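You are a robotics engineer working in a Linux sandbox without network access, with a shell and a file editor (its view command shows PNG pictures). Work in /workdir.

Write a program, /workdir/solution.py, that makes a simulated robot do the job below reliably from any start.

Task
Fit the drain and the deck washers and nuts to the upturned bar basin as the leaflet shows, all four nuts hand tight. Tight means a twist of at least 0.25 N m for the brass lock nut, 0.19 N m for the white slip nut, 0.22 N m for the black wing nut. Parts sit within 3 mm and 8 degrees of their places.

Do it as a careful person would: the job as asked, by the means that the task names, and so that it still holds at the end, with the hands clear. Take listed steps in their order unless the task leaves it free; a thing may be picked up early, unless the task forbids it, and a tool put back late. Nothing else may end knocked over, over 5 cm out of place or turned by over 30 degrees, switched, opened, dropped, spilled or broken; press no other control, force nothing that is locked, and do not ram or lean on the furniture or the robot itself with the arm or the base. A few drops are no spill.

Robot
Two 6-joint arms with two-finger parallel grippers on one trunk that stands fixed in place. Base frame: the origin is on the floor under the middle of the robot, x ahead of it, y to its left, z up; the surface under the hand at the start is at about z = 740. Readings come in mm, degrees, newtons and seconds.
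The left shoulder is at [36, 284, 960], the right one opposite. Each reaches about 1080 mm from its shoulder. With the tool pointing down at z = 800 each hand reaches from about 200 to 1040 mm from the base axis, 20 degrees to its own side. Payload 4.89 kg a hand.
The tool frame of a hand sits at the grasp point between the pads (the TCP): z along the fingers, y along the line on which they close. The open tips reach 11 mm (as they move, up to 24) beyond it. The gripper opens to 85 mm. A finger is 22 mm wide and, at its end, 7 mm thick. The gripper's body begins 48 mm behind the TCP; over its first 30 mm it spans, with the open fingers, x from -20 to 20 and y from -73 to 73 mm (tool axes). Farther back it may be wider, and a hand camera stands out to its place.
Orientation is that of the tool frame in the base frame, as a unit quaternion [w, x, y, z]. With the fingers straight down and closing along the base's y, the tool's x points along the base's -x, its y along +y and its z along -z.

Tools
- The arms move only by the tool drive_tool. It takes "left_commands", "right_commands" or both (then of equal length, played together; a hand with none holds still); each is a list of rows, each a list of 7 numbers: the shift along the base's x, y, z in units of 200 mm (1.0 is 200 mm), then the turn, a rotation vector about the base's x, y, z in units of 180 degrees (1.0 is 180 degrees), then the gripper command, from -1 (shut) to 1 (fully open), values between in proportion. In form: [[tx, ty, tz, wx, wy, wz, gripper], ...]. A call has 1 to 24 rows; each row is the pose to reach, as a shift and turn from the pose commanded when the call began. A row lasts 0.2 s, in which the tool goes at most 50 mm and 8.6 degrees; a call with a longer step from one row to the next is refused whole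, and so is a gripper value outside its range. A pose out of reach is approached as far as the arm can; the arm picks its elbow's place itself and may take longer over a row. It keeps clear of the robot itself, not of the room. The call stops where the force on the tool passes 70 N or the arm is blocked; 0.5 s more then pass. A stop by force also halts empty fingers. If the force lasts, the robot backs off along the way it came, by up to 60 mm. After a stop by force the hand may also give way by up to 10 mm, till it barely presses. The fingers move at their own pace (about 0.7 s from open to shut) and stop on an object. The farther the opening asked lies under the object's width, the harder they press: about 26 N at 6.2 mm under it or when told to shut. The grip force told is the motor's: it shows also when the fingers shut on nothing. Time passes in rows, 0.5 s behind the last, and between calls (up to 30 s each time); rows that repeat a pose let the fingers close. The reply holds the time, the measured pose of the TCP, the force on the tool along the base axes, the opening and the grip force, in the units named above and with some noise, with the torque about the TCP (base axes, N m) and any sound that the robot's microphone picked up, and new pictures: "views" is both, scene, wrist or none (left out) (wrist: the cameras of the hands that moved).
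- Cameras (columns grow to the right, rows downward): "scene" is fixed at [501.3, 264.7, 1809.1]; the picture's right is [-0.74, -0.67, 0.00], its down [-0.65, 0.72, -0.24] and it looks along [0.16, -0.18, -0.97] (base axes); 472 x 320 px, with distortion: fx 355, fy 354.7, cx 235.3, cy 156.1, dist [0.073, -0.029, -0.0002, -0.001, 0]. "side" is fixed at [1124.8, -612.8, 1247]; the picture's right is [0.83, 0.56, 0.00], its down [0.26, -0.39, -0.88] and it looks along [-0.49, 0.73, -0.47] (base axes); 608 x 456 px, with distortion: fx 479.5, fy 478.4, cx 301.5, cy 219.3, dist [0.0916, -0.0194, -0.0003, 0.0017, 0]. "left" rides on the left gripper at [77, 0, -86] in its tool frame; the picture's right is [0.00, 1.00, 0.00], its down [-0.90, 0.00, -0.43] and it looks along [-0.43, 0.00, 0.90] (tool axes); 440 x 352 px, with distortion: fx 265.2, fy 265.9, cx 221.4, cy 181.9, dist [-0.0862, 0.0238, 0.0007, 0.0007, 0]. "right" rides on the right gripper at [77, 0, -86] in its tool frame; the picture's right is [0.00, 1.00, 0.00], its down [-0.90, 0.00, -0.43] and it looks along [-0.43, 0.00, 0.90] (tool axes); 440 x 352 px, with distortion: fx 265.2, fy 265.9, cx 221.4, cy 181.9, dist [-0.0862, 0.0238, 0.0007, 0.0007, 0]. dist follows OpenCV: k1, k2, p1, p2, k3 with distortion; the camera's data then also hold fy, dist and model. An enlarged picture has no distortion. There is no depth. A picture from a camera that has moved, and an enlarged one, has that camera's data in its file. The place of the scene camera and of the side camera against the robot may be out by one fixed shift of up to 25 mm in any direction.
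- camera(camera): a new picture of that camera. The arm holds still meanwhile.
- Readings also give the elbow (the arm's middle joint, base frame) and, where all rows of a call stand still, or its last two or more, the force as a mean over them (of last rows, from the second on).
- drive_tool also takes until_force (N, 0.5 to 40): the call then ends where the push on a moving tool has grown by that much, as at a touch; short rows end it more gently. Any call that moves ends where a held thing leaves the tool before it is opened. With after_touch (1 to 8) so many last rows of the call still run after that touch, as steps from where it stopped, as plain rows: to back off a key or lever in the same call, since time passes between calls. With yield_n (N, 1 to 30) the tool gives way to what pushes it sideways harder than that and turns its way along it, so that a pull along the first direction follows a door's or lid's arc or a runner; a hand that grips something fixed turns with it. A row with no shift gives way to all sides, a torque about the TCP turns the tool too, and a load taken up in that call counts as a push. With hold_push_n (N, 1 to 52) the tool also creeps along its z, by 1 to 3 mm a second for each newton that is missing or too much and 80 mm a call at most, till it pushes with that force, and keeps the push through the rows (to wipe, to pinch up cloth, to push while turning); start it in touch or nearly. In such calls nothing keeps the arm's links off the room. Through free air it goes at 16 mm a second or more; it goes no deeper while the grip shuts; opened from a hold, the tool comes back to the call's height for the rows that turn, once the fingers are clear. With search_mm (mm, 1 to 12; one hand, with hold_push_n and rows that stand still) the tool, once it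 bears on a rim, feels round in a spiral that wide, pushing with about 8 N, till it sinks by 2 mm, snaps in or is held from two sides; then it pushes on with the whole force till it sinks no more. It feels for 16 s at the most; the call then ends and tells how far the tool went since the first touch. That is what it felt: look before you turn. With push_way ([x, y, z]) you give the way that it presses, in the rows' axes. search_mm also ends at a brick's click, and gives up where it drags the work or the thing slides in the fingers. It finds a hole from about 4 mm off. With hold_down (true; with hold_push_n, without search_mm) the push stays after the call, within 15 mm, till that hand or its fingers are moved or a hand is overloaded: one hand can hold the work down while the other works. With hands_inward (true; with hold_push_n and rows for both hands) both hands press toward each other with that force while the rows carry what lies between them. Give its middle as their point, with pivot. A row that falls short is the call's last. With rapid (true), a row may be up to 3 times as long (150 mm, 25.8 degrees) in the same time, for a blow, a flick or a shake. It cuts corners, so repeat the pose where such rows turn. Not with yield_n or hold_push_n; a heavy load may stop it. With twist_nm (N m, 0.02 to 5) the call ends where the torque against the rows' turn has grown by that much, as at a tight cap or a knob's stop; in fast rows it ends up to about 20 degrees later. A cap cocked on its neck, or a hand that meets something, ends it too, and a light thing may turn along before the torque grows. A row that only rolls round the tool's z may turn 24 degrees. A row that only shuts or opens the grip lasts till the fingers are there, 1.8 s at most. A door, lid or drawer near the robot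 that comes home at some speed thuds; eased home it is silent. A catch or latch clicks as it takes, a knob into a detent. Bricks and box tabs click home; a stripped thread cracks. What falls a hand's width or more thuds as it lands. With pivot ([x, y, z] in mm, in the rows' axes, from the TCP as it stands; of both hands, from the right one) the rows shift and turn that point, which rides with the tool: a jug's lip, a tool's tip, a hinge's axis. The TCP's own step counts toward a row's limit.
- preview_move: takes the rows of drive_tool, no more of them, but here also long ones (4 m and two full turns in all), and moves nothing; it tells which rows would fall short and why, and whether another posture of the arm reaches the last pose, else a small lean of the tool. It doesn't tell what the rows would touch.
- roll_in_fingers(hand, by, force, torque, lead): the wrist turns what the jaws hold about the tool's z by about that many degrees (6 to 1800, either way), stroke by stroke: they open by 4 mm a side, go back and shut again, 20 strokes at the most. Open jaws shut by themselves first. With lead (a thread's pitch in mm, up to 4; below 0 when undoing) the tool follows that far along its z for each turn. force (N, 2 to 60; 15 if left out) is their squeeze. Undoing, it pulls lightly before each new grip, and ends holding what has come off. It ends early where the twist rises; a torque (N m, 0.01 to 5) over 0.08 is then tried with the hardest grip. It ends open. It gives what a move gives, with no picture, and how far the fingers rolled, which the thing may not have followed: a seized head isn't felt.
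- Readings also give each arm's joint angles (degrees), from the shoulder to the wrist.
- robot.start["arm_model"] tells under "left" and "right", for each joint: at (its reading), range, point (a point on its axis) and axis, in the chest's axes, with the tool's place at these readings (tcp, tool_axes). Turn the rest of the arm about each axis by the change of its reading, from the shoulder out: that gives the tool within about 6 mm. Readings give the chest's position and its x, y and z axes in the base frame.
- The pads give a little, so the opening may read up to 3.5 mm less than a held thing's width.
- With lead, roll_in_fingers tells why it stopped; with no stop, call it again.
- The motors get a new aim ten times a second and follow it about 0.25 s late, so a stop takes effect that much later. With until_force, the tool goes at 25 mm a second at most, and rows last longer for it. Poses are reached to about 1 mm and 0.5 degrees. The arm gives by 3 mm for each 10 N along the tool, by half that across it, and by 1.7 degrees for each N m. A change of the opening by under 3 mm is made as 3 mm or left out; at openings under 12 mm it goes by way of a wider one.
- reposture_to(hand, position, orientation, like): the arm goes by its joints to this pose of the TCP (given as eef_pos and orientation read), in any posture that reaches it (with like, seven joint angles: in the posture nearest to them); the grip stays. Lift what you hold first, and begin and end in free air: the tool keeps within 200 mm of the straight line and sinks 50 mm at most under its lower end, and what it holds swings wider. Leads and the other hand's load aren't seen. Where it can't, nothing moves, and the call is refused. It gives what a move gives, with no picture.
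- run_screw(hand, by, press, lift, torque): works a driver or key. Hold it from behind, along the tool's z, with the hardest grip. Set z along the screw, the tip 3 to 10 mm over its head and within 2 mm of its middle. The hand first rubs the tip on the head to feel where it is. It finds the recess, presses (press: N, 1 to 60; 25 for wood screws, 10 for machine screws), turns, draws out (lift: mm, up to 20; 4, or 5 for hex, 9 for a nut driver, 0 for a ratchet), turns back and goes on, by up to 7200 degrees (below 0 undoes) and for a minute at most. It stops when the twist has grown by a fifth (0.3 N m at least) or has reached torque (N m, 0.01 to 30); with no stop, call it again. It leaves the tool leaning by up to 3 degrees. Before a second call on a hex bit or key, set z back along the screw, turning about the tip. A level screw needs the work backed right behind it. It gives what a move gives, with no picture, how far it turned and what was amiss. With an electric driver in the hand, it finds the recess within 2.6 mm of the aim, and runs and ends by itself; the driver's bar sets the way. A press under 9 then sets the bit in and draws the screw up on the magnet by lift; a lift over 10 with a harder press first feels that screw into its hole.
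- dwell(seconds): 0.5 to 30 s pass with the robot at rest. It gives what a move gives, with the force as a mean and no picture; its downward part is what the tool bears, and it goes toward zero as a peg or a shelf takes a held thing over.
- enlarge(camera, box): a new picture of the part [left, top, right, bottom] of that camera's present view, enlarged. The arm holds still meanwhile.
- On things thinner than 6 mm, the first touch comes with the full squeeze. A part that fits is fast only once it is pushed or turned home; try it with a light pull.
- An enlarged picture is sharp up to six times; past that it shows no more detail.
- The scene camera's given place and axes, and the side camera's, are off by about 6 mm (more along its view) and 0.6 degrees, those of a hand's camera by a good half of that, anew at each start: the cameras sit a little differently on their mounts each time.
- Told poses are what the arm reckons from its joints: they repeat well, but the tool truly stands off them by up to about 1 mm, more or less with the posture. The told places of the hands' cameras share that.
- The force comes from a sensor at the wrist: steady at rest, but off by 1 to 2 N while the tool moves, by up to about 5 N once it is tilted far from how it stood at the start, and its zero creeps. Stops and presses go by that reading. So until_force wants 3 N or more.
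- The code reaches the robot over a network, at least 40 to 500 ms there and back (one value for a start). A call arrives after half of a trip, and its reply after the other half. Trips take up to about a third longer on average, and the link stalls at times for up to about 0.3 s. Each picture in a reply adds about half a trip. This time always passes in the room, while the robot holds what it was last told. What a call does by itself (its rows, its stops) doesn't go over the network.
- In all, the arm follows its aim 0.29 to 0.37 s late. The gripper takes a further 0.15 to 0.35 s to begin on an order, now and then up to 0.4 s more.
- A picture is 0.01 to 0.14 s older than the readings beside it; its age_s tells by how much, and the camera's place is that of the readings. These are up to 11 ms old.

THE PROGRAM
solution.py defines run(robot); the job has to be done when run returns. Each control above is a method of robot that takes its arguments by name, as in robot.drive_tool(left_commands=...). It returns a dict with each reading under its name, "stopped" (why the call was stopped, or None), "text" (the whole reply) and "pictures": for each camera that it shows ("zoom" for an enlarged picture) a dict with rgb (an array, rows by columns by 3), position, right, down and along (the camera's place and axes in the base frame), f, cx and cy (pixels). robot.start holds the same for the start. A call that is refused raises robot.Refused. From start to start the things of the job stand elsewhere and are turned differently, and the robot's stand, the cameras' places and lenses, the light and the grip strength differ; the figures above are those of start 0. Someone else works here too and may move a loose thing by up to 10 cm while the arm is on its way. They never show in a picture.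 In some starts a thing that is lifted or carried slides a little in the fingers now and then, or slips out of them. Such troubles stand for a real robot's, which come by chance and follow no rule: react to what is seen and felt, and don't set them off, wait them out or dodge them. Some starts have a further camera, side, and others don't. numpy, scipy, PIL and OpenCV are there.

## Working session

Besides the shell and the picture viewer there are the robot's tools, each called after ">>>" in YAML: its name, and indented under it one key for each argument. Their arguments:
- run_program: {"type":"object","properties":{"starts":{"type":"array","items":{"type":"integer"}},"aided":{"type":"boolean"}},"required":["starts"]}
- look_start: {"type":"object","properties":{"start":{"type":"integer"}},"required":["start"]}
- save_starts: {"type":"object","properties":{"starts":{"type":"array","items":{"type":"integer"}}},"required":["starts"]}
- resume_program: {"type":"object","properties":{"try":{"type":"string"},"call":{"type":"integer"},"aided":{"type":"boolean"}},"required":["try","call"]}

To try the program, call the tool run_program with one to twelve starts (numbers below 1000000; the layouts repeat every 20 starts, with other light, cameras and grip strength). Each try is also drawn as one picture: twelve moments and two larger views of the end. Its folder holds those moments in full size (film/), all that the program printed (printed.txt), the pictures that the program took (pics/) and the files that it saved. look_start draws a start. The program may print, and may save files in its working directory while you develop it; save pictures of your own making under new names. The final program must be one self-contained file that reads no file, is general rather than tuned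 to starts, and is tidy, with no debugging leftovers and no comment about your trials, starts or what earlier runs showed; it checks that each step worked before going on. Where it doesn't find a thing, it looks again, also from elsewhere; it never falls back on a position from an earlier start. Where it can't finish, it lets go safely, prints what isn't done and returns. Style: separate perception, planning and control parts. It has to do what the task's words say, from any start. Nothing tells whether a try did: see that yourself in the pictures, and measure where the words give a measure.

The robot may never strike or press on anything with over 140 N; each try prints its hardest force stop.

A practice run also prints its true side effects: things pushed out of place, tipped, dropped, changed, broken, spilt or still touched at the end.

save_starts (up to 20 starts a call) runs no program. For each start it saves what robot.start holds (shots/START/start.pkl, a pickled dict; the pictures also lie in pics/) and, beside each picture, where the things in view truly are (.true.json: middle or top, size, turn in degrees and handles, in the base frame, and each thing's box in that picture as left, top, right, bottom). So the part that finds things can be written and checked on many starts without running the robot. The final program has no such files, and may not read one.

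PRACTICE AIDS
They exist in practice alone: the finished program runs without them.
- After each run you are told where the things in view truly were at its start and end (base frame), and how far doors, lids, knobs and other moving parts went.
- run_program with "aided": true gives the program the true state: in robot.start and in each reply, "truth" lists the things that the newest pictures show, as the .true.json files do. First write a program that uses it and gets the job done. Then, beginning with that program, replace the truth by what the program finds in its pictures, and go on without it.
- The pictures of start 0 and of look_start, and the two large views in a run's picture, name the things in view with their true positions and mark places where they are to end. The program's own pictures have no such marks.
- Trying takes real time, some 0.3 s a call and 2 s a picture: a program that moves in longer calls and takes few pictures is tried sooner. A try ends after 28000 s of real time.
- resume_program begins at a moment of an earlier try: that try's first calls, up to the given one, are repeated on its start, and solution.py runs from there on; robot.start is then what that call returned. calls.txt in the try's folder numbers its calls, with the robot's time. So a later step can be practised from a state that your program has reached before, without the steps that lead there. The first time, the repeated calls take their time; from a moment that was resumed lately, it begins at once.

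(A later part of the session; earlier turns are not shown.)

```bash
cd /workdir; ls; ls dev; wc -l src/*; cat src/60_fitter.py
```

```text
__pycache__
dev
pics
runs
shots
solution.py
src
src_024
src_027
src_033
src_035
src_041
src_045
src_old
start0
tmp
base.py
basin.py
build.sh
dbg.py
drop.py
drop2.py
e1.py
e10.py
e2.py
e3.py
e4.py
e5.py
e6.py
e7.py
e8.py
e9.py
ed.py
final.py
final_041.py
fit0.py
fit1.py
fit2.py
full.py
kin0.py
last.sh
late.py
lean.py
lg.sh
lib.py
list.py
look.py
m1.py
pics.py
resume.py
runs
sheet.py
shots
summ.py
t.py
t1.py
t10.py
t11.py
t12.py
t13.py
t14.py
t15.py
t16.py
t17.py
t18.py
t19.py
t2.py
t20.py
t21.py
t3.py
t4.py
t5.py
t6.py
t7.py
t8.py
t9.py
t_kin.py
t_leaf.py
t_rows.py
t_survey.py
thin.py
tmp
tmp_run.py
   105 src/00_head.py
    86 src/10_geometry.py
   539 src/20_perception.py
   561 src/30_planning.py
   155 src/40_control.py
   304 src/50_job.py
   482 src/60_fitter.py
    15 src/90_run.py
  2247 total


class Handler(Workbench):
    """Takes parts up and puts them down."""

    def __init__(self, robot):
        super().__init__(robot)
        self.failed_grasps = {kind: [] for kind in PART_COUNTS}

    def grasps(self, parts, pitches=PITCHES, cramped=False):
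        """Ways to take one of these parts, by the order of the pitches: the part, the arm and the grasp."""
        for pitch, ring in product(pitches, parts):
            for arm in self.arms_by_nearness(ring.centre):
                grasp = plan_grasp(self.scene, arm.kinematics, ring, pitch, self.failed_grasps[ring.kind], cramped)
                if grasp:
                    yield ring, arm, grasp

    def take(self, ring, arm, grasp):
        """Look at a part from close by, grip it and lift it."""
        kind = ring.kind
        arm.set_gap(grasp.opening)
        self.failed_grasps[kind].append(grasp)
        self.travel(arm, grasp_pose(ring, grasp.yaw, grasp.pitch).shifted(HOVER * approach(ring)))
        self.scene.loose.remove(ring)
        arm.lost_at = ring.middle
        if ring.level:
            seen = measure_ring(arm.look_at(ring.centre, kind.radius + 16.0), ring, 12.0, 2.0, 10.0)
            debug("hover", kind.name, arm.side, grasp.yaw, grasp.pitch, grasp.shallow, ring.centre, seen and (seen.centre, seen.tilt, seen.support))
            if seen is None:
                raise Trouble(f"the {kind.name} is not where it was")
            ring = Ring(kind, seen.centre, seen.axis if seen.tilt > 2.5 else UP)
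        pose = grasp_pose(ring, grasp.yaw, grasp.pitch)
        try:
            self.close_on(arm, ring, pose, grasp)
        finally:
            if arm.held is None:
                arm.set_gap(grasp.opening)
                arm.move(pose.shifted(HOVER * approach(ring)), 15.0)
        arm.lost_at = None
        self.failed_grasps[kind].clear()

    def close_on(self, arm, ring, pose, grasp):
        """Lower the open fingers round a part by feel, grip it, and see that it comes up with them."""
        kind, way = ring.kind, approach(ring)
        arm.move(pose.shifted((HOVER if ring.toppled else 32.0) * way))
        bottom = pose.shifted((-2.5 if goes_to_ground(kind, grasp.pitch) else 0.0) * way)
        met = arm.feel(pose.shifted((5.0 + grasp.shallow) * way), 5.0, 4.0) or arm.feel(bottom, 3.0, 1.0)
        show(arm, f"down {met} {(arm.pose.p - pose.p) @ way:.1f}")
        if met and (arm.pose.p - pose.p) @ way > (11.5 if ring.toppled else max(2.0, grasp.shallow + 0.5)):
            raise Trouble(f"the fingers met something on their way to the {kind.name}")
        arm.set_gap(kind.width - 8.0)
        if not arm.grips(kind):
            raise Trouble(f"the fingers missed the {kind.name}")
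        arm.held = Ring(kind, arm.pose.to_local(ring.centre), ring.axis @ arm.pose.R)
        arm.move(pose.shifted(35.0 * UP), 20.0)
        if not ring.toppled:
            self.check_hold(arm)

    def check_hold(self, arm):
        """Measure how the part sits in the fingers.  Gives whether it showed there."""
        kind = arm.held.kind
        view = arm.look_at(arm.holding().centre, kind.radius + 12.0)
        seen = measure_ring(view, arm.holding(), 8.0, 2.0, 8.0, any_tint=True)
        debug("held", seen and (arm.pose.to_local(seen.centre) - arm.held.centre, angle_between(seen.axis, arm.holding().axis), seen.support), "gap", arm.gap)
        if seen is not None:
            arm.held = Ring(kind, arm.pose.to_local(seen.centre), seen.axis @ arm.pose.R)
        return seen is not None

    def let_go(self, arm):
        ring, arm.held = arm.held, None
        arm.set_gap(max(arm.gap, ring.kind.width) + 9.0)

    def suitable(self, ring, suits):
        """Whether a part may be left so: a toppled one must be free to be tipped up."""
        if ring.toppled:
            return any(rights(ring, grasp.yaw, grasp.pitch) for _, _, grasp in self.grasps([ring], TIPPING_PITCHES))
        return suits(ring)

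    def put_down(self, arm, suits=lambda ring: True):
        """Put the held part on a free place that suits."""
        kind = arm.held.kind
        ways = (way for place in free_places(self.scene, self.table, kind, arm.pose.p)
                for way in set_down_poses(self.scene, arm.kinematics, arm.held, arm.points(), place))
        ring, pose = next((way for way in islice(ways, 200) if self.suitable(way[0], suits)), (None, None))
        if ring is None:
            raise Trouble(f"there is no room to put the {kind.name} down")
        self.travel(arm, pose.shifted(40.0 * UP))
        arm.feel(pose.shifted(12.0 * UP), 4.0, 4.0) or arm.feel(pose.shifted(-8.0 * UP), 3.5, 1.25)
        show(arm, f"put {ring.middle} {ring.tilt:.0f} {arm.pose.p[2] - pose.p[2]:.1f}")
        self.let_go(arm)
        self.scene.loose.append(ring)
        arm.move(arm.aim.shifted((25.0 + max(kind.radius, kind.height / 2)) * UP), 20.0)

    def any_grasp(self, ring, cramped=False):
        """The part, an arm and a grasp that will do to move the part; or None."""
        if ring.toppled:
            choices = self.grasps([ring], TIPPING_PITCHES + PITCHES, cramped)
            return min(choices, key=lambda choice: choice[2].cost, default=None)
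        steep = CORNER_PITCHES if ring.kind.thin else WALL_PITCHES if ring.kind.offset else ()
        return next(self.grasps([ring], PITCHES + steep, cramped), None)

    def look_again(self, ring):
        """A part as it shows from straight above; or None.  One that was just
        laid on its side points the way that it was laid."""
        self.scene.loose.remove(ring)
        across = [wrap(heading(ring.axis) + turn) for turn in (90.0, -90.0, 0.0, 180.0)]
        seen = self.inspect(self.scene.ground(ring.middle), [ring.kind], across)
        if seen and seen.lying and ring.lying and not ring.support and seen.axis @ ring.axis < 0.0:
            seen.centre, seen.axis = seen.foot, -seen.axis
        return seen

    def move_aside(self, ring, suits=lambda ring: True):
        """Take a part to a free place, unless a new look shows that it suits where it is.  A toppled
        one is tipped by a quarter turn on the way, if there is room for that."""
        if not ring.level or not self.any_grasp(ring):
            ring = self.look_again(ring)
            if ring is None or ring.level and suits(ring):
                return
        choice = self.any_grasp(ring) or self.any_grasp(ring, cramped=True)
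        if choice is None:
            raise Trouble(f"no way was found to take the {ring.kind.name}")
        debug("aside", ring.kind.name, ring.middle, ring.tilt, heading(ring.axis), choice[1].side, choice[2])
        self.take(*choice)
        self.put_down(choice[1], suits)


class Fitter(Handler):
    """Does the steps of the leaflet."""
    ATTEMPTS = 10

    def __init__(self, robot):
        super().__init__(robot)
        self.placed = {}        # for each step, the part that has been put on
        self.done = []

    def post_of(self, step):
        """What the part is lowered on to."""
        if step.post is SHANK:
            return self.scene.shanks[step.shank]
        return next(ring for ring in [self.scene.drain] + self.scene.fitted if ring.kind is step.post)

    def choose(self, step, parts):
        """One of these parts, the arm that can take it to its place, and the grasp; or None."""
        post = self.post_of(step)
        parts = sorted((ring for ring in parts if ring.level and not self.scene.burden_on(ring)),
                       key=lambda ring: flat_distance(ring.centre, post.centre))
        for ring, arm, grasp in self.grasps(parts):
            if plan_seat(self.scene, arm.kinematics, as_gripped(ring.kind, grasp.pitch), post, step):
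                return ring, arm, grasp
        return None

    def make_way(self, step, parts):
        """Move what hinders the taking of these parts, or else one of them to where it can be taken."""
        def hinders(other, ring, way):
            self.scene.loose.remove(other)
            helps = way(ring)
            self.scene.loose.append(other)
            return helps and not way(ring) and self.any_grasp(other)

        def clear_of(ring):
            return lambda moved: flat_distance(moved.middle, ring.middle) > 110.0

        for way in (lambda ring: self.choose(step, [ring]), self.any_grasp):
            for ring, other in product(parts, list(self.scene.loose)):
                if other is not ring and flat_distance(ring.middle, other.middle) < 130.0 and hinders(other, ring, way):
                    return self.move_aside(other, clear_of(ring))
        ring = next(filter(self.any_grasp, parts), parts[0])
        burden = self.scene.burden_on(ring) if ring.level else None
        if burden:
            return self.move_aside(burden, clear_of(ring))
        return self.move_aside(ring, lambda moved: self.choose(step, [moved]))

    def fetch(self, step):
        """Find a part for this step and take it.  Gives the arm that holds it.  A part next to the
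        post goes first, since it would be in the way of another."""
        def parts():
            found = [ring for ring in self.scene.loose if ring.kind is step.kind]
            return [ring for ring in found if flat_distance(ring.middle, post) < 110.0] or found

        near = post = self.post_of(step).centre
        for _ in range(self.ATTEMPTS):
            for _ in range(2):
                if not parts():
                    self.search(near)
            if not parts():
                raise Missing(f"the {step.kind.name} was not found")
            near, before = (self.choose(step, parts()) or parts())[0].middle, list(self.scene.loose)
            self.scan(near)
            if not unchanged(before, self.scene.loose):
                self.search(near)
            elif choice := self.choose(step, parts()):
                self.take(*choice)
                return choice[1]
            else:
                self.make_way(step, parts())
        raise Trouble(f"the {step.kind.name} could not be taken")

    def line_up(self, arm, step, post):
        """Bring the held part over its post.  Gives the yaw and the lowest height for its foot."""
        plan = plan_seat(self.scene, arm.kinematics, arm.held, post, step)
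        if plan is None:
            self.put_down(arm)
            raise Trouble(f"the {step.kind.name} can't be put on as it was held")
        yaw, low = plan
        self.travel(arm, sighting_pose(self.scene, arm.kinematics, arm.held, post, step, yaw))
        seen = measure_ring(arm.look_at(post.centre, post.kind.edges[0] + 14.0), post, 12.0, 0.3)
        debug("post", yaw, low, post.centre, seen and (seen.centre - post.centre, seen.support))
        if seen is None:
            self.refind_basin()
            raise Trouble(f"the {post.kind.name} was not where it had been")
        post.centre = np.r_[seen.centre[:2], post.centre[2]]
        if not self.check_hold(arm):
            self.put_down(arm)
            raise Trouble(f"the {step.kind.name} has shifted in the fingers")
        arm.move(over_post(self.scene, arm.held, post, step.entry + 18.0, yaw))
        arm.move(over_post(self.scene, arm.held, post, step.entry + 5.0, yaw))
        return yaw, low

    def lower(self, arm, step, post, yaw, low):
        """Take the held part down its post by feel, rubbing it over what it catches on.
        Gives whether it went far enough."""
        past = 4.0 if step.kind.offset or low < step.seat + 1.0 else 0.0
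        goal = over_post(self.scene, arm.held, post, low - past, yaw)
        for _ in range(4):
            touched = arm.feel(goal, 3.5, 1.25)
            debug("lowered", arm.holding().foot[2] - self.scene.floor, touched, arm.force)
            if not touched or arm.holding().foot[2] - self.scene.floor <= step.carry:
                return True
            arm.push_down(5.0, 2, search_mm=2.5)
            debug("searched", arm.holding().foot - post.centre * [1, 1, 0] - self.scene.floor * UP, arm.reply["stopped"])
            if arm.aim.p[2] < goal.p[2] + 1.0:
                return True
            goal = arm.aim.shifted((goal.p[2] - arm.aim.p[2]) * UP)
        return False

    def as_put_on(self, step):
        """The part as it rests on its post: on its seat or, if it is a nut, on the start of the thread."""
        height = step.seat + step.kind.height + (THREAD_LENGTH if step.twist else 0.0)
        return Ring(step.kind, np.r_[self.post_of(step).centre[:2], self.scene.floor + height])

    def note_put_on(self, step):
        self.placed[step] = self.as_put_on(step)
        self.scene.fitted.append(self.placed[step])

    def put_on(self, arm, step):
        post = self.post_of(step)
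        yaw, low = self.line_up(arm, step, post)
        top = over_post(self.scene, arm.held, post, step.entry + 18.0, yaw).p[2]
        went_on = self.lower(arm, step, post, yaw, low)
        if went_on:
            self.let_go(arm)
            self.note_put_on(step)
        arm.move(arm.aim.shifted((top - arm.aim.p[2]) * UP), 20.0)
        if not went_on:
            raise Trouble(f"the {step.kind.name} did not go on")

    def seen_on_post(self, step):
        """The step's part, if a close look shows it on its post; else None."""
        guess, post, arms = self.as_put_on(step), self.post_of(step), self.last_used_first()
        if step.post is SHANK or guess.centre[2] > post.centre[2]:
            seen = self.close_look(guess, arms, 6.0, 10.0)
        else:
            top = min(post.centre[2], guess.centre[2] + 26.0)
            views = (arm.look_at(guess.centre, guess.kind.radius + 18.0) for arm in self.close_stations(post, arms))
            seen = next(filter(None, (ring_round_post(view, guess, top) for view in views)), None)
        debug("on post", seen and (seen.centre - guess.centre, seen.tilt, seen.support))
        if seen is None or seen.centre[2] < guess.centre[2] - 6.0:
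            return None
        return seen if flat_distance(seen.centre, guess.centre) < (19.0 if seen.support > 0.65 else 8.0) else None

    def take_off(self, step):
        """Start over with a part that does not sit right: lift it off its post, or count it as lost."""
        seen = self.seen_on_post(step)
        self.scene.fitted.remove(self.placed.pop(step))
        if seen and (choice := self.any_grasp(seen)):
            self.scene.loose.append(seen)
            self.take(*choice)
        elif seen:
            self.note_put_on(step)

    def sight(self, step, arms):
        """Look at the top of what stands on the step's post.  Gives that ring as it is seen."""
        cap = self.scene.cap_of(self.post_of(step))
        seen = self.close_look(cap, arms, 3.0, 5.0 if len(cap.kind.edges) > 1 else 0.01, any_tint=True)
        debug("sight", cap.kind.name, seen and (seen.centre - cap.centre, seen.tilt, seen.support))
        if seen is None:
            self.refind_basin()
            raise Trouble(f"the {cap.kind.name} is not to be seen in its place")
        return seen

    def last_used_first(self):
        return sorted(self.arms, key=lambda arm: -arm.aim.p[0])

    def press_home(self, step):
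        """Press on the part with the finger tips, harder while it stands too high, unless it is a
        nut.  Gives how far over its seat it then stands."""
        ring = self.placed[step]
        seat = self.scene.floor + step.seat + ring.kind.height
        for pitch, arm in product(TURNING_PITCHES, self.last_used_first()):
            yaw = plan_touch(self.scene, arm.kinematics, ring, pitch, arm.aim.yaw)
            if yaw is not None:
                break
        else:
            raise Trouble(f"no hand can touch the {ring.kind.name}")
        ring.centre = np.r_[self.sight(step, [arm]).centre[:2], seat]
        pose = touch_pose(ring, yaw, pitch)
        above = pose.shifted(12.0 * UP)
        standoff = above.shifted(-45.0 * pose.R[:, 2])
        arm.set_gap(ring.kind.touch)
        self.travel(arm, standoff)
        arm.feel(above, 4.0, 3.0) or arm.feel(pose.shifted(-3.5 * UP), 4.0, 1.25)
        debug("touch", arm.side, pitch, yaw, arm.pose.p[2] - pose.p[2], arm.force)
        for force in () if step.twist else (10.0, 20.0, 30.0, 42.0):
            if arm.pose.p[2] - pose.p[2] > 0.8:
                arm.push_down(force)
                debug("pushed", force, arm.pose.p - pose.p)
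        error = arm.pose.p[2] - pose.p[2]
        ring.centre = ring.centre + max(0.0, error) * UP
        arm.ease_off(20.0)
        arm.move(standoff, 20.0)
        return error

    def turn(self, arm, strokes, nut, step, start, by, rate, **options):
        """Turn the gripped nut by this angle, following its thread.  Gives the yaw reached and
        whether something ended the turn."""
        def top_after(angle):
            sunk = angle * THREAD_PITCH / 360.0
            return np.r_[nut.centre[:2], max(nut.centre[2] + sunk, self.scene.floor + step.seat + nut.kind.height)]

        count = int(np.ceil(abs(by) / rate))
        stopped = arm.follow([strokes.pose(top_after(angle), start + angle)
                              for angle in by * np.arange(1, count + 1) / count], **options)
        done = by / 2 + wrap(arm.aim.yaw - start - by / 2)
        nut.centre = top_after(done)
        return start + done, stopped is not None

    def free_twists(self, arm, strokes, nut, yaw):
        """What the wrist reads along a stroke with the fingers open: the yaws, and a twist for each."""
        yaws = np.linspace(strokes.last, strokes.first, 7 if strokes.pitch else 3)
        twists = []
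        for goal in yaws:
            yaw = self.swing(arm, strokes, nut, yaw, goal)
            twists.append(arm.twist_about(nut.centre))
        debug("free", list(twists))
        return yaws, np.array(twists)

    def swing(self, arm, strokes, nut, start, end):
        """Take the open hand round the nut to another yaw."""
        count = int(np.ceil(abs(end - start) / strokes.rate))
        if abs(end - start) > 1.0:
            arm.move_through([strokes.pose(nut.centre, yaw) for yaw in np.linspace(start, end, count + 1)[1:]])
        return end

    def stroke(self, arm, strokes, nut, step, yaw, free, twists, careful):
        """One forward stroke with the nut gripped: fast while it turns freely, and by small steps
        once it resists.  The twists that it bears are added to the list.  Gives the yaw reached."""
        creep = arm.twist_about(nut.centre) - np.interp(yaw, *free)
        arm.set_gap(nut.kind.width - 8.0)
        gripped, stiff = arm.grips(nut.kind), careful
        while gripped and yaw > strokes.last + 2.0 and not tight(twists, step):
            if stiff:
                yaw = self.turn(arm, strokes, nut, step, yaw, -3.5, 3.5)[0]
                twists.append(arm.twist_about(nut.centre) - np.interp(yaw, *free) - creep)
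                debug("   twist", yaw, twists[-1], arm.gap)
            else:
                drift = free[1][free[0] < yaw].max() - np.interp(yaw, *free)
                yaw, stiff = self.turn(arm, strokes, nut, step, yaw, strokes.last - yaw, min(strokes.rate, 12.0),
                                       twist_nm=0.18 + max(0.0, drift))
        arm.set_gap(strokes.opening)
        if not gripped:
            raise Trouble(f"the fingers missed the {nut.kind.name}")
        return yaw

    def screw_down(self, step):
        """Turn the nut, stroke by stroke, until it bears well over the twist at which it is tight."""
        nut = self.placed[step]
        for pitch, arm in product(TURNING_PITCHES, self.last_used_first()):
            strokes = plan_strokes(self.scene, arm.kinematics, nut, step, pitch)
            if strokes:
                break
        else:
            raise Trouble(f"no hand can turn the {nut.kind.name}")
        seen = self.sight(step, [arm])
        nut.centre = np.r_[seen.centre[:2], seen.centre[2] if seen.kind is nut.kind else nut.centre[2]]
        start = strokes.first - ((strokes.first - seen.wings) % 180.0 if nut.kind is WING_NUT else 0.0)
        debug("screw", arm.side, strokes.pitch, strokes.first, strokes.last, start, nut.centre)
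        yaw = (strokes.first + strokes.last) / 2
        pose = strokes.pose(nut.centre, yaw)
        arm.set_gap(strokes.opening)
        self.travel(arm, pose.shifted(-45.0 * pose.R[:, 2]))
        arm.creep(pose)
        twists, turns = [0.0], 0.0
        try:
            free = self.free_twists(arm, strokes, nut, yaw)
            yaw = strokes.first
            while turns < 9.0 and not tight(twists, step):
                self.swing(arm, strokes, nut, yaw, start)
                yaw = self.stroke(arm, strokes, nut, step, start, free, twists, turns > 6.0)
                turns += (start - yaw) / 360.0
                start = strokes.first
        finally:
            arm.move(arm.aim.shifted(-45.0 * arm.aim.R[:, 2]), 15.0)
        debug("twists", turns, (0.0, max(twists)), nut.centre[2] - self.scene.floor - step.seat - nut.kind.height)
        if not tight(twists, step):
            raise Trouble(f"the {nut.kind.name} did not get tight")

    def secure(self, step):
        """Screw or press the part home, and check that it sits where it belongs."""
        ring = self.placed[step]
        if step.twist:
            self.screw_down(step)
        if ring.kind.touch:
            error = self.press_home(step)
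        else:
            seen = self.sight(step, self.last_used_first())
            error = max(abs(seen.centre[2] - ring.centre[2]) - 1.0, seen.tilt / 3.0,
                        flat_distance(seen.centre, ring.centre) - 2.0)
        debug("SECURED", ring.kind.name, error)
        if abs(error) > SEAT_TOLERANCE:
            raise Trouble(f"the {ring.kind.name} is {abs(error):.1f} mm off its seat")
        if ring.kind in (GASKET, RED_RING) and not self.seen_on_post(step):
            raise Trouble(f"the {ring.kind.name} is not to be seen round the drain")

    def recover(self, step):
        """Bring what is known up to date after a trouble.  A part that was lost over its post may
        have gone on to it, or be perched on its rim."""
        for arm in self.arms:
            if arm.bumped_at is not None:
                near, arm.bumped_at = arm.bumped_at, None
                self.refind_basin()
                self.scan(near)
            if arm.lost_at is not None:
                near, arm.lost_at = arm.lost_at, None
                post = self.post_of(step).centre
                if flat_distance(near, post) < 30.0 and (seen := self.seen_on_post(step)):
                    self.note_put_on(step)
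                    if flat_distance(seen.centre, post) > 4.5:
                        self.take_off(step)
                else:
                    self.search(near)

    def fit(self, step):
        """Do one step of the leaflet, over again where it fails."""
        checks = 0
        for _ in range(self.ATTEMPTS):
            try:
                self.recover(step)
                if checks >= 2 and not step.twist:
                    checks = 0
                    self.take_off(step)
                if step not in self.placed:
                    holder = next((arm for arm in self.arms if arm.held is not None), None)
                    if holder is not None and holder.held.kind is not step.kind:
                        self.put_down(holder)
                        holder = None
                    self.put_on(holder or self.fetch(step), step)
                checks += 1
                self.secure(step)
            except Missing:
                raise
            except Trouble as trouble:
                print(f"Trying again: {trouble}.")
                troubled(self)
            else:
                self.done.append(step)
                return
        raise Trouble(f"the {step.kind.name} could not be fitted")

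    def withdraw(self):
        """Put down whatever is held and take the hands clear."""
        for arm in self.arms:
            with suppress(Trouble):
                if arm.held is not None:
                    self.put_down(arm)
            with suppress(Trouble):
                self.park(arm)


def tight(twists, step):
    """Whether the twists that a nut has borne make it tight.  Where the fingers slip round it
    before the twist aimed at, a smaller margin that was read many times has to do."""
    return max(twists) >= TWIST_AIM * step.twist or sum(twist > TWIST_LEAST * step.twist for twist in twists) >= 6
```

```bash
cd /workdir; cat src/90_run.py; cat src/00_head.py; cat dev/final.py; cat dev/ed.py
```

```text
def run(robot):
    job = Fitter(robot)
    try:
        job.survey()
        for arm in job.arms:
            job.calibrate(arm)
        for step in LEAFLET:
            job.fit(step)
    except Exception as trouble:
        print(f"Stopping: {trouble}.")
    job.withdraw()
    undone = [step.kind.name for step in LEAFLET if step not in job.done]
    print("Not done: " + ", ".join(undone) + "." if undone else "All parts are fitted and the four nuts are tight.")
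"""Fit the deck washers, the wing nuts and the drain to an upturned bar basin, as its leaflet shows.

The file has five parts: the catalogue of things, geometry, perception, planning and control,
and at the end the job that ties them together.  Lengths are in mm and angles in degrees.
"""
from collections import Counter
from contextlib import suppress
from dataclasses import dataclass, field
from functools import lru_cache
from itertools import chain, combinations, islice, product

import cv2
import numpy as np
from numpy.lib.stride_tricks import sliding_window_view
from scipy.optimize import least_squares
from scipy.spatial.transform import Rotation

# ======================================================================================
# Catalogue
# ======================================================================================

TABLE_Z = 740.0
RAIL_HEIGHT, RAIL_HALF_WIDTH = 12.0, 14.0

# The basin, about its drain: u runs toward the tap shanks, v across; heights are over the table.
DECK_U, DECK_V, DECK_HEIGHT = (-123.0, 207.0), 160.0, 8.0
BOWL_U, BOWL_V, BOWL_HEIGHT = 102.0, 143.0, 128.0
SHANK_U, SHANK_V = 166.8, 75.0
THREAD_PITCH, THREAD_LENGTH = 2.0, 8.5
DRAIN_RIM = 3.0         # the rim stands this far over the bore

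SEAT_TOLERANCE = 2.5
TWIST_AIM, TWIST_LEAST = 2.0, 1.35      # multiples of the twist at which a nut is tight


@dataclass(frozen=True, eq=False)
class Kind:
    """A round thing.  Its place is the middle of its top face."""
    name: str
    edges: tuple            # radii of the edges of the top face
    face: float             # a radius at which the face shows its colour
    tint: str
    height: float
    radius: float           # where it is widest
    width: float = 0.0      # where it is gripped
    depth: float = 0.0      # how far the finger tips go below the top face
    offset: float = 0.0     # how far from its middle it is gripped: a soft ring is taken by its wall
    touch: float = 0.0      # the opening at which both finger tips stand on its top face
    rail: float = 0.0       # how far the rail on which it is laid out runs to either side of it at least
    under: tuple = ()       # radii of the edges of its foot, if that differs from the top
    flange: float = 0.0     # the thickness of a flange round its foot
    wings: float = 0.0      # how far down from its top face its wings reach

    @property
    def topples(self):
        return self.height > self.radius

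    @property
    def thin(self):
        """Flat finger tips ride over such a part where it lies on a bare surface."""
        return self.height < 3.0

    @property
    def lying_height(self):
        """How high over the table its top is before it is taken."""
        return self.height + (RAIL_HEIGHT if self.rail else 0.0)


DECK_WASHER = Kind("steel deck washer", (21.0, 11.1), 16.0, "steel", 2.0, 21.0, 42.0, 6.0, touch=29.0, rail=45.0)
WING_NUT = Kind("black wing nut", (15.0, 10.9), 13.0, "black", 36.0, 22.0, 30.0, 16.0, touch=18.0,
                under=(18.0, 10.9), flange=4.0, wings=24.0)
GASKET = Kind("black drain gasket", (28.95, 23.7), 26.2, "black", 4.0, 29.0, 8.2, 4.0, 24.9, touch=49.5, rail=45.0)
RED_RING = Kind("red friction ring", (29.0, 23.6), 26.2, "red", 2.0, 29.0, 58.0, 6.0, touch=49.5, rail=80.0)
LOCK_NUT = Kind("brass lock nut", (28.5, 24.4), 26.4, "brass", 13.0, 29.5, 57.0, 9.5, touch=49.5)
TAIL_WASHER = Kind("white tailpiece washer", (15.0, 12.9), 14.0, "white", 12.0, 18.0, 30.0, 6.0,
                   under=(18.0, 12.9), flange=4.0)
TAILPIECE = Kind("chrome tailpiece", (18.4, 16.4), 17.4, "chrome", 100.0, 19.0, 37.0, 28.0,
                 under=(21.0, 16.4), flange=2.0)
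SLIP_NUT = Kind("white slip nut", (27.0, 19.4), 23.2, "white", 17.0, 28.0, 54.0, 12.0, touch=45.0, under=(27.0, 21.5))
DRAIN = Kind("drain", (12.9,), 16.0, "steel bore", 161.0, 22.5)
SHANK = Kind("tap shank", (6.45,), 8.2, "brass bore", 36.0, 10.5)


@dataclass(frozen=True, eq=False)
class Step:
    """One line of the leaflet.  Heights are those of the part's foot over the table."""
    kind: Kind
    post: Kind              # what the part goes on to
    entry: float            # where it meets that
    carry: float            # how far down the fingers have to take it at least
    seat: float             # where it ends
    twist: float = 0.0      # N m at which a nut is tight
    shank: int = 0          # on which of the two


LEAFLET = [Step(DECK_WASHER, SHANK, 36.0, 26.0, 8.0, shank=0),
           Step(DECK_WASHER, SHANK, 36.0, 26.0, 8.0, shank=1),
           Step(WING_NUT, SHANK, 36.0, 20.0, 10.0, 0.22, shank=0),
           Step(WING_NUT, SHANK, 36.0, 20.0, 10.0, 0.22, shank=1),
           Step(GASKET, DRAIN, 164.0, 172.0, 128.0),
           Step(RED_RING, DRAIN, 164.0, 142.0, 132.0),
           Step(LOCK_NUT, DRAIN, 164.0, 147.5, 134.0, 0.25),
           Step(TAIL_WASHER, DRAIN, 164.0, 163.0, 161.0),
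           Step(TAILPIECE, TAIL_WASHER, 173.0, 167.0, 165.0),
           Step(SLIP_NUT, TAILPIECE, 265.0, 210.0, 154.5, 0.19)]
import glob,re,ast,sys
out=[]
for f in sorted(glob.glob('/workdir/src/*.py')):
    for l in open(f).read().split('\n')[:-1]:
        if re.match(r'\s*(debug|show|troubled)\(',l): continue
        out.append(l)
s='\n'.join(out)+'\n'
tree=ast.parse(s)
open(sys.argv[1] if len(sys.argv)>1 else '/workdir/solution.py','w').write(s)
names={n.id for n in ast.walk(tree) if isinstance(n,ast.Name) and isinstance(n.ctx,ast.Load)}|{n.attr for n in ast.walk(tree) if isinstance(n,ast.Attribute) and isinstance(n.ctx,ast.Load)}
for n in ast.walk(tree):
    defs=[a.asname or a.name for a in n.names] if isinstance(n,(ast.Import,ast.ImportFrom)) else [n.name] if isinstance(n,(ast.FunctionDef,ast.ClassDef)) else [n.id] if isinstance(n,ast.Name) and isinstance(n.ctx,ast.Store) else [n.attr] if isinstance(n,ast.Attribute) and isinstance(n.ctx,ast.Store) else []
    for d in defs:
        if d not in names and d not in('_','run','__init__'): print('unused',d,n.lineno)
import builtins
known={n.id for n in ast.walk(tree) if isinstance(n,ast.Name) and isinstance(n.ctx,ast.Store)}|{n.name for n in ast.walk(tree) if isinstance(n,(ast.FunctionDef,ast.ClassDef,ast.ExceptHandler))}|{n.arg for n in ast.walk(tree) if isinstance(n,ast.arg)}|{a.asname or a.name for n in ast.walk(tree) if isinstance(n,(ast.Import,ast.ImportFrom)) for a in n.names}|set(dir(builtins))
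print('undefined',{n.id for n in ast.walk(tree) if isinstance(n,ast.Name)}-known)
print(len(out),'lines; long:',[(i+1,len(l)) for i,l in enumerate(out) if len(l)>120])
def sub(path,a,b,n=1):
    path='/workdir/src/'+{'h':'00_head','g':'10_geometry','v':'20_perception','p':'30_planning','c':'40_control','j':'50_job','f':'60_fitter','r':'90_run'}[path]+'.py'
    s=open(path).read(); assert a in s,(path,a); open(path,'w').write(s.replace(a,b,n))
def between(path,a,b,new):
    path='/workdir/src/'+{'h':'00_head','g':'10_geometry','v':'20_perception','p':'30_planning','c':'40_control','j':'50_job','f':'60_fitter','r':'90_run'}[path]+'.py'
    s=open(path).read(); i=s.index(a); j=s.index(b,i) if b else len(s); open(path,'w').write(s[:i]+new+s[j:])
```

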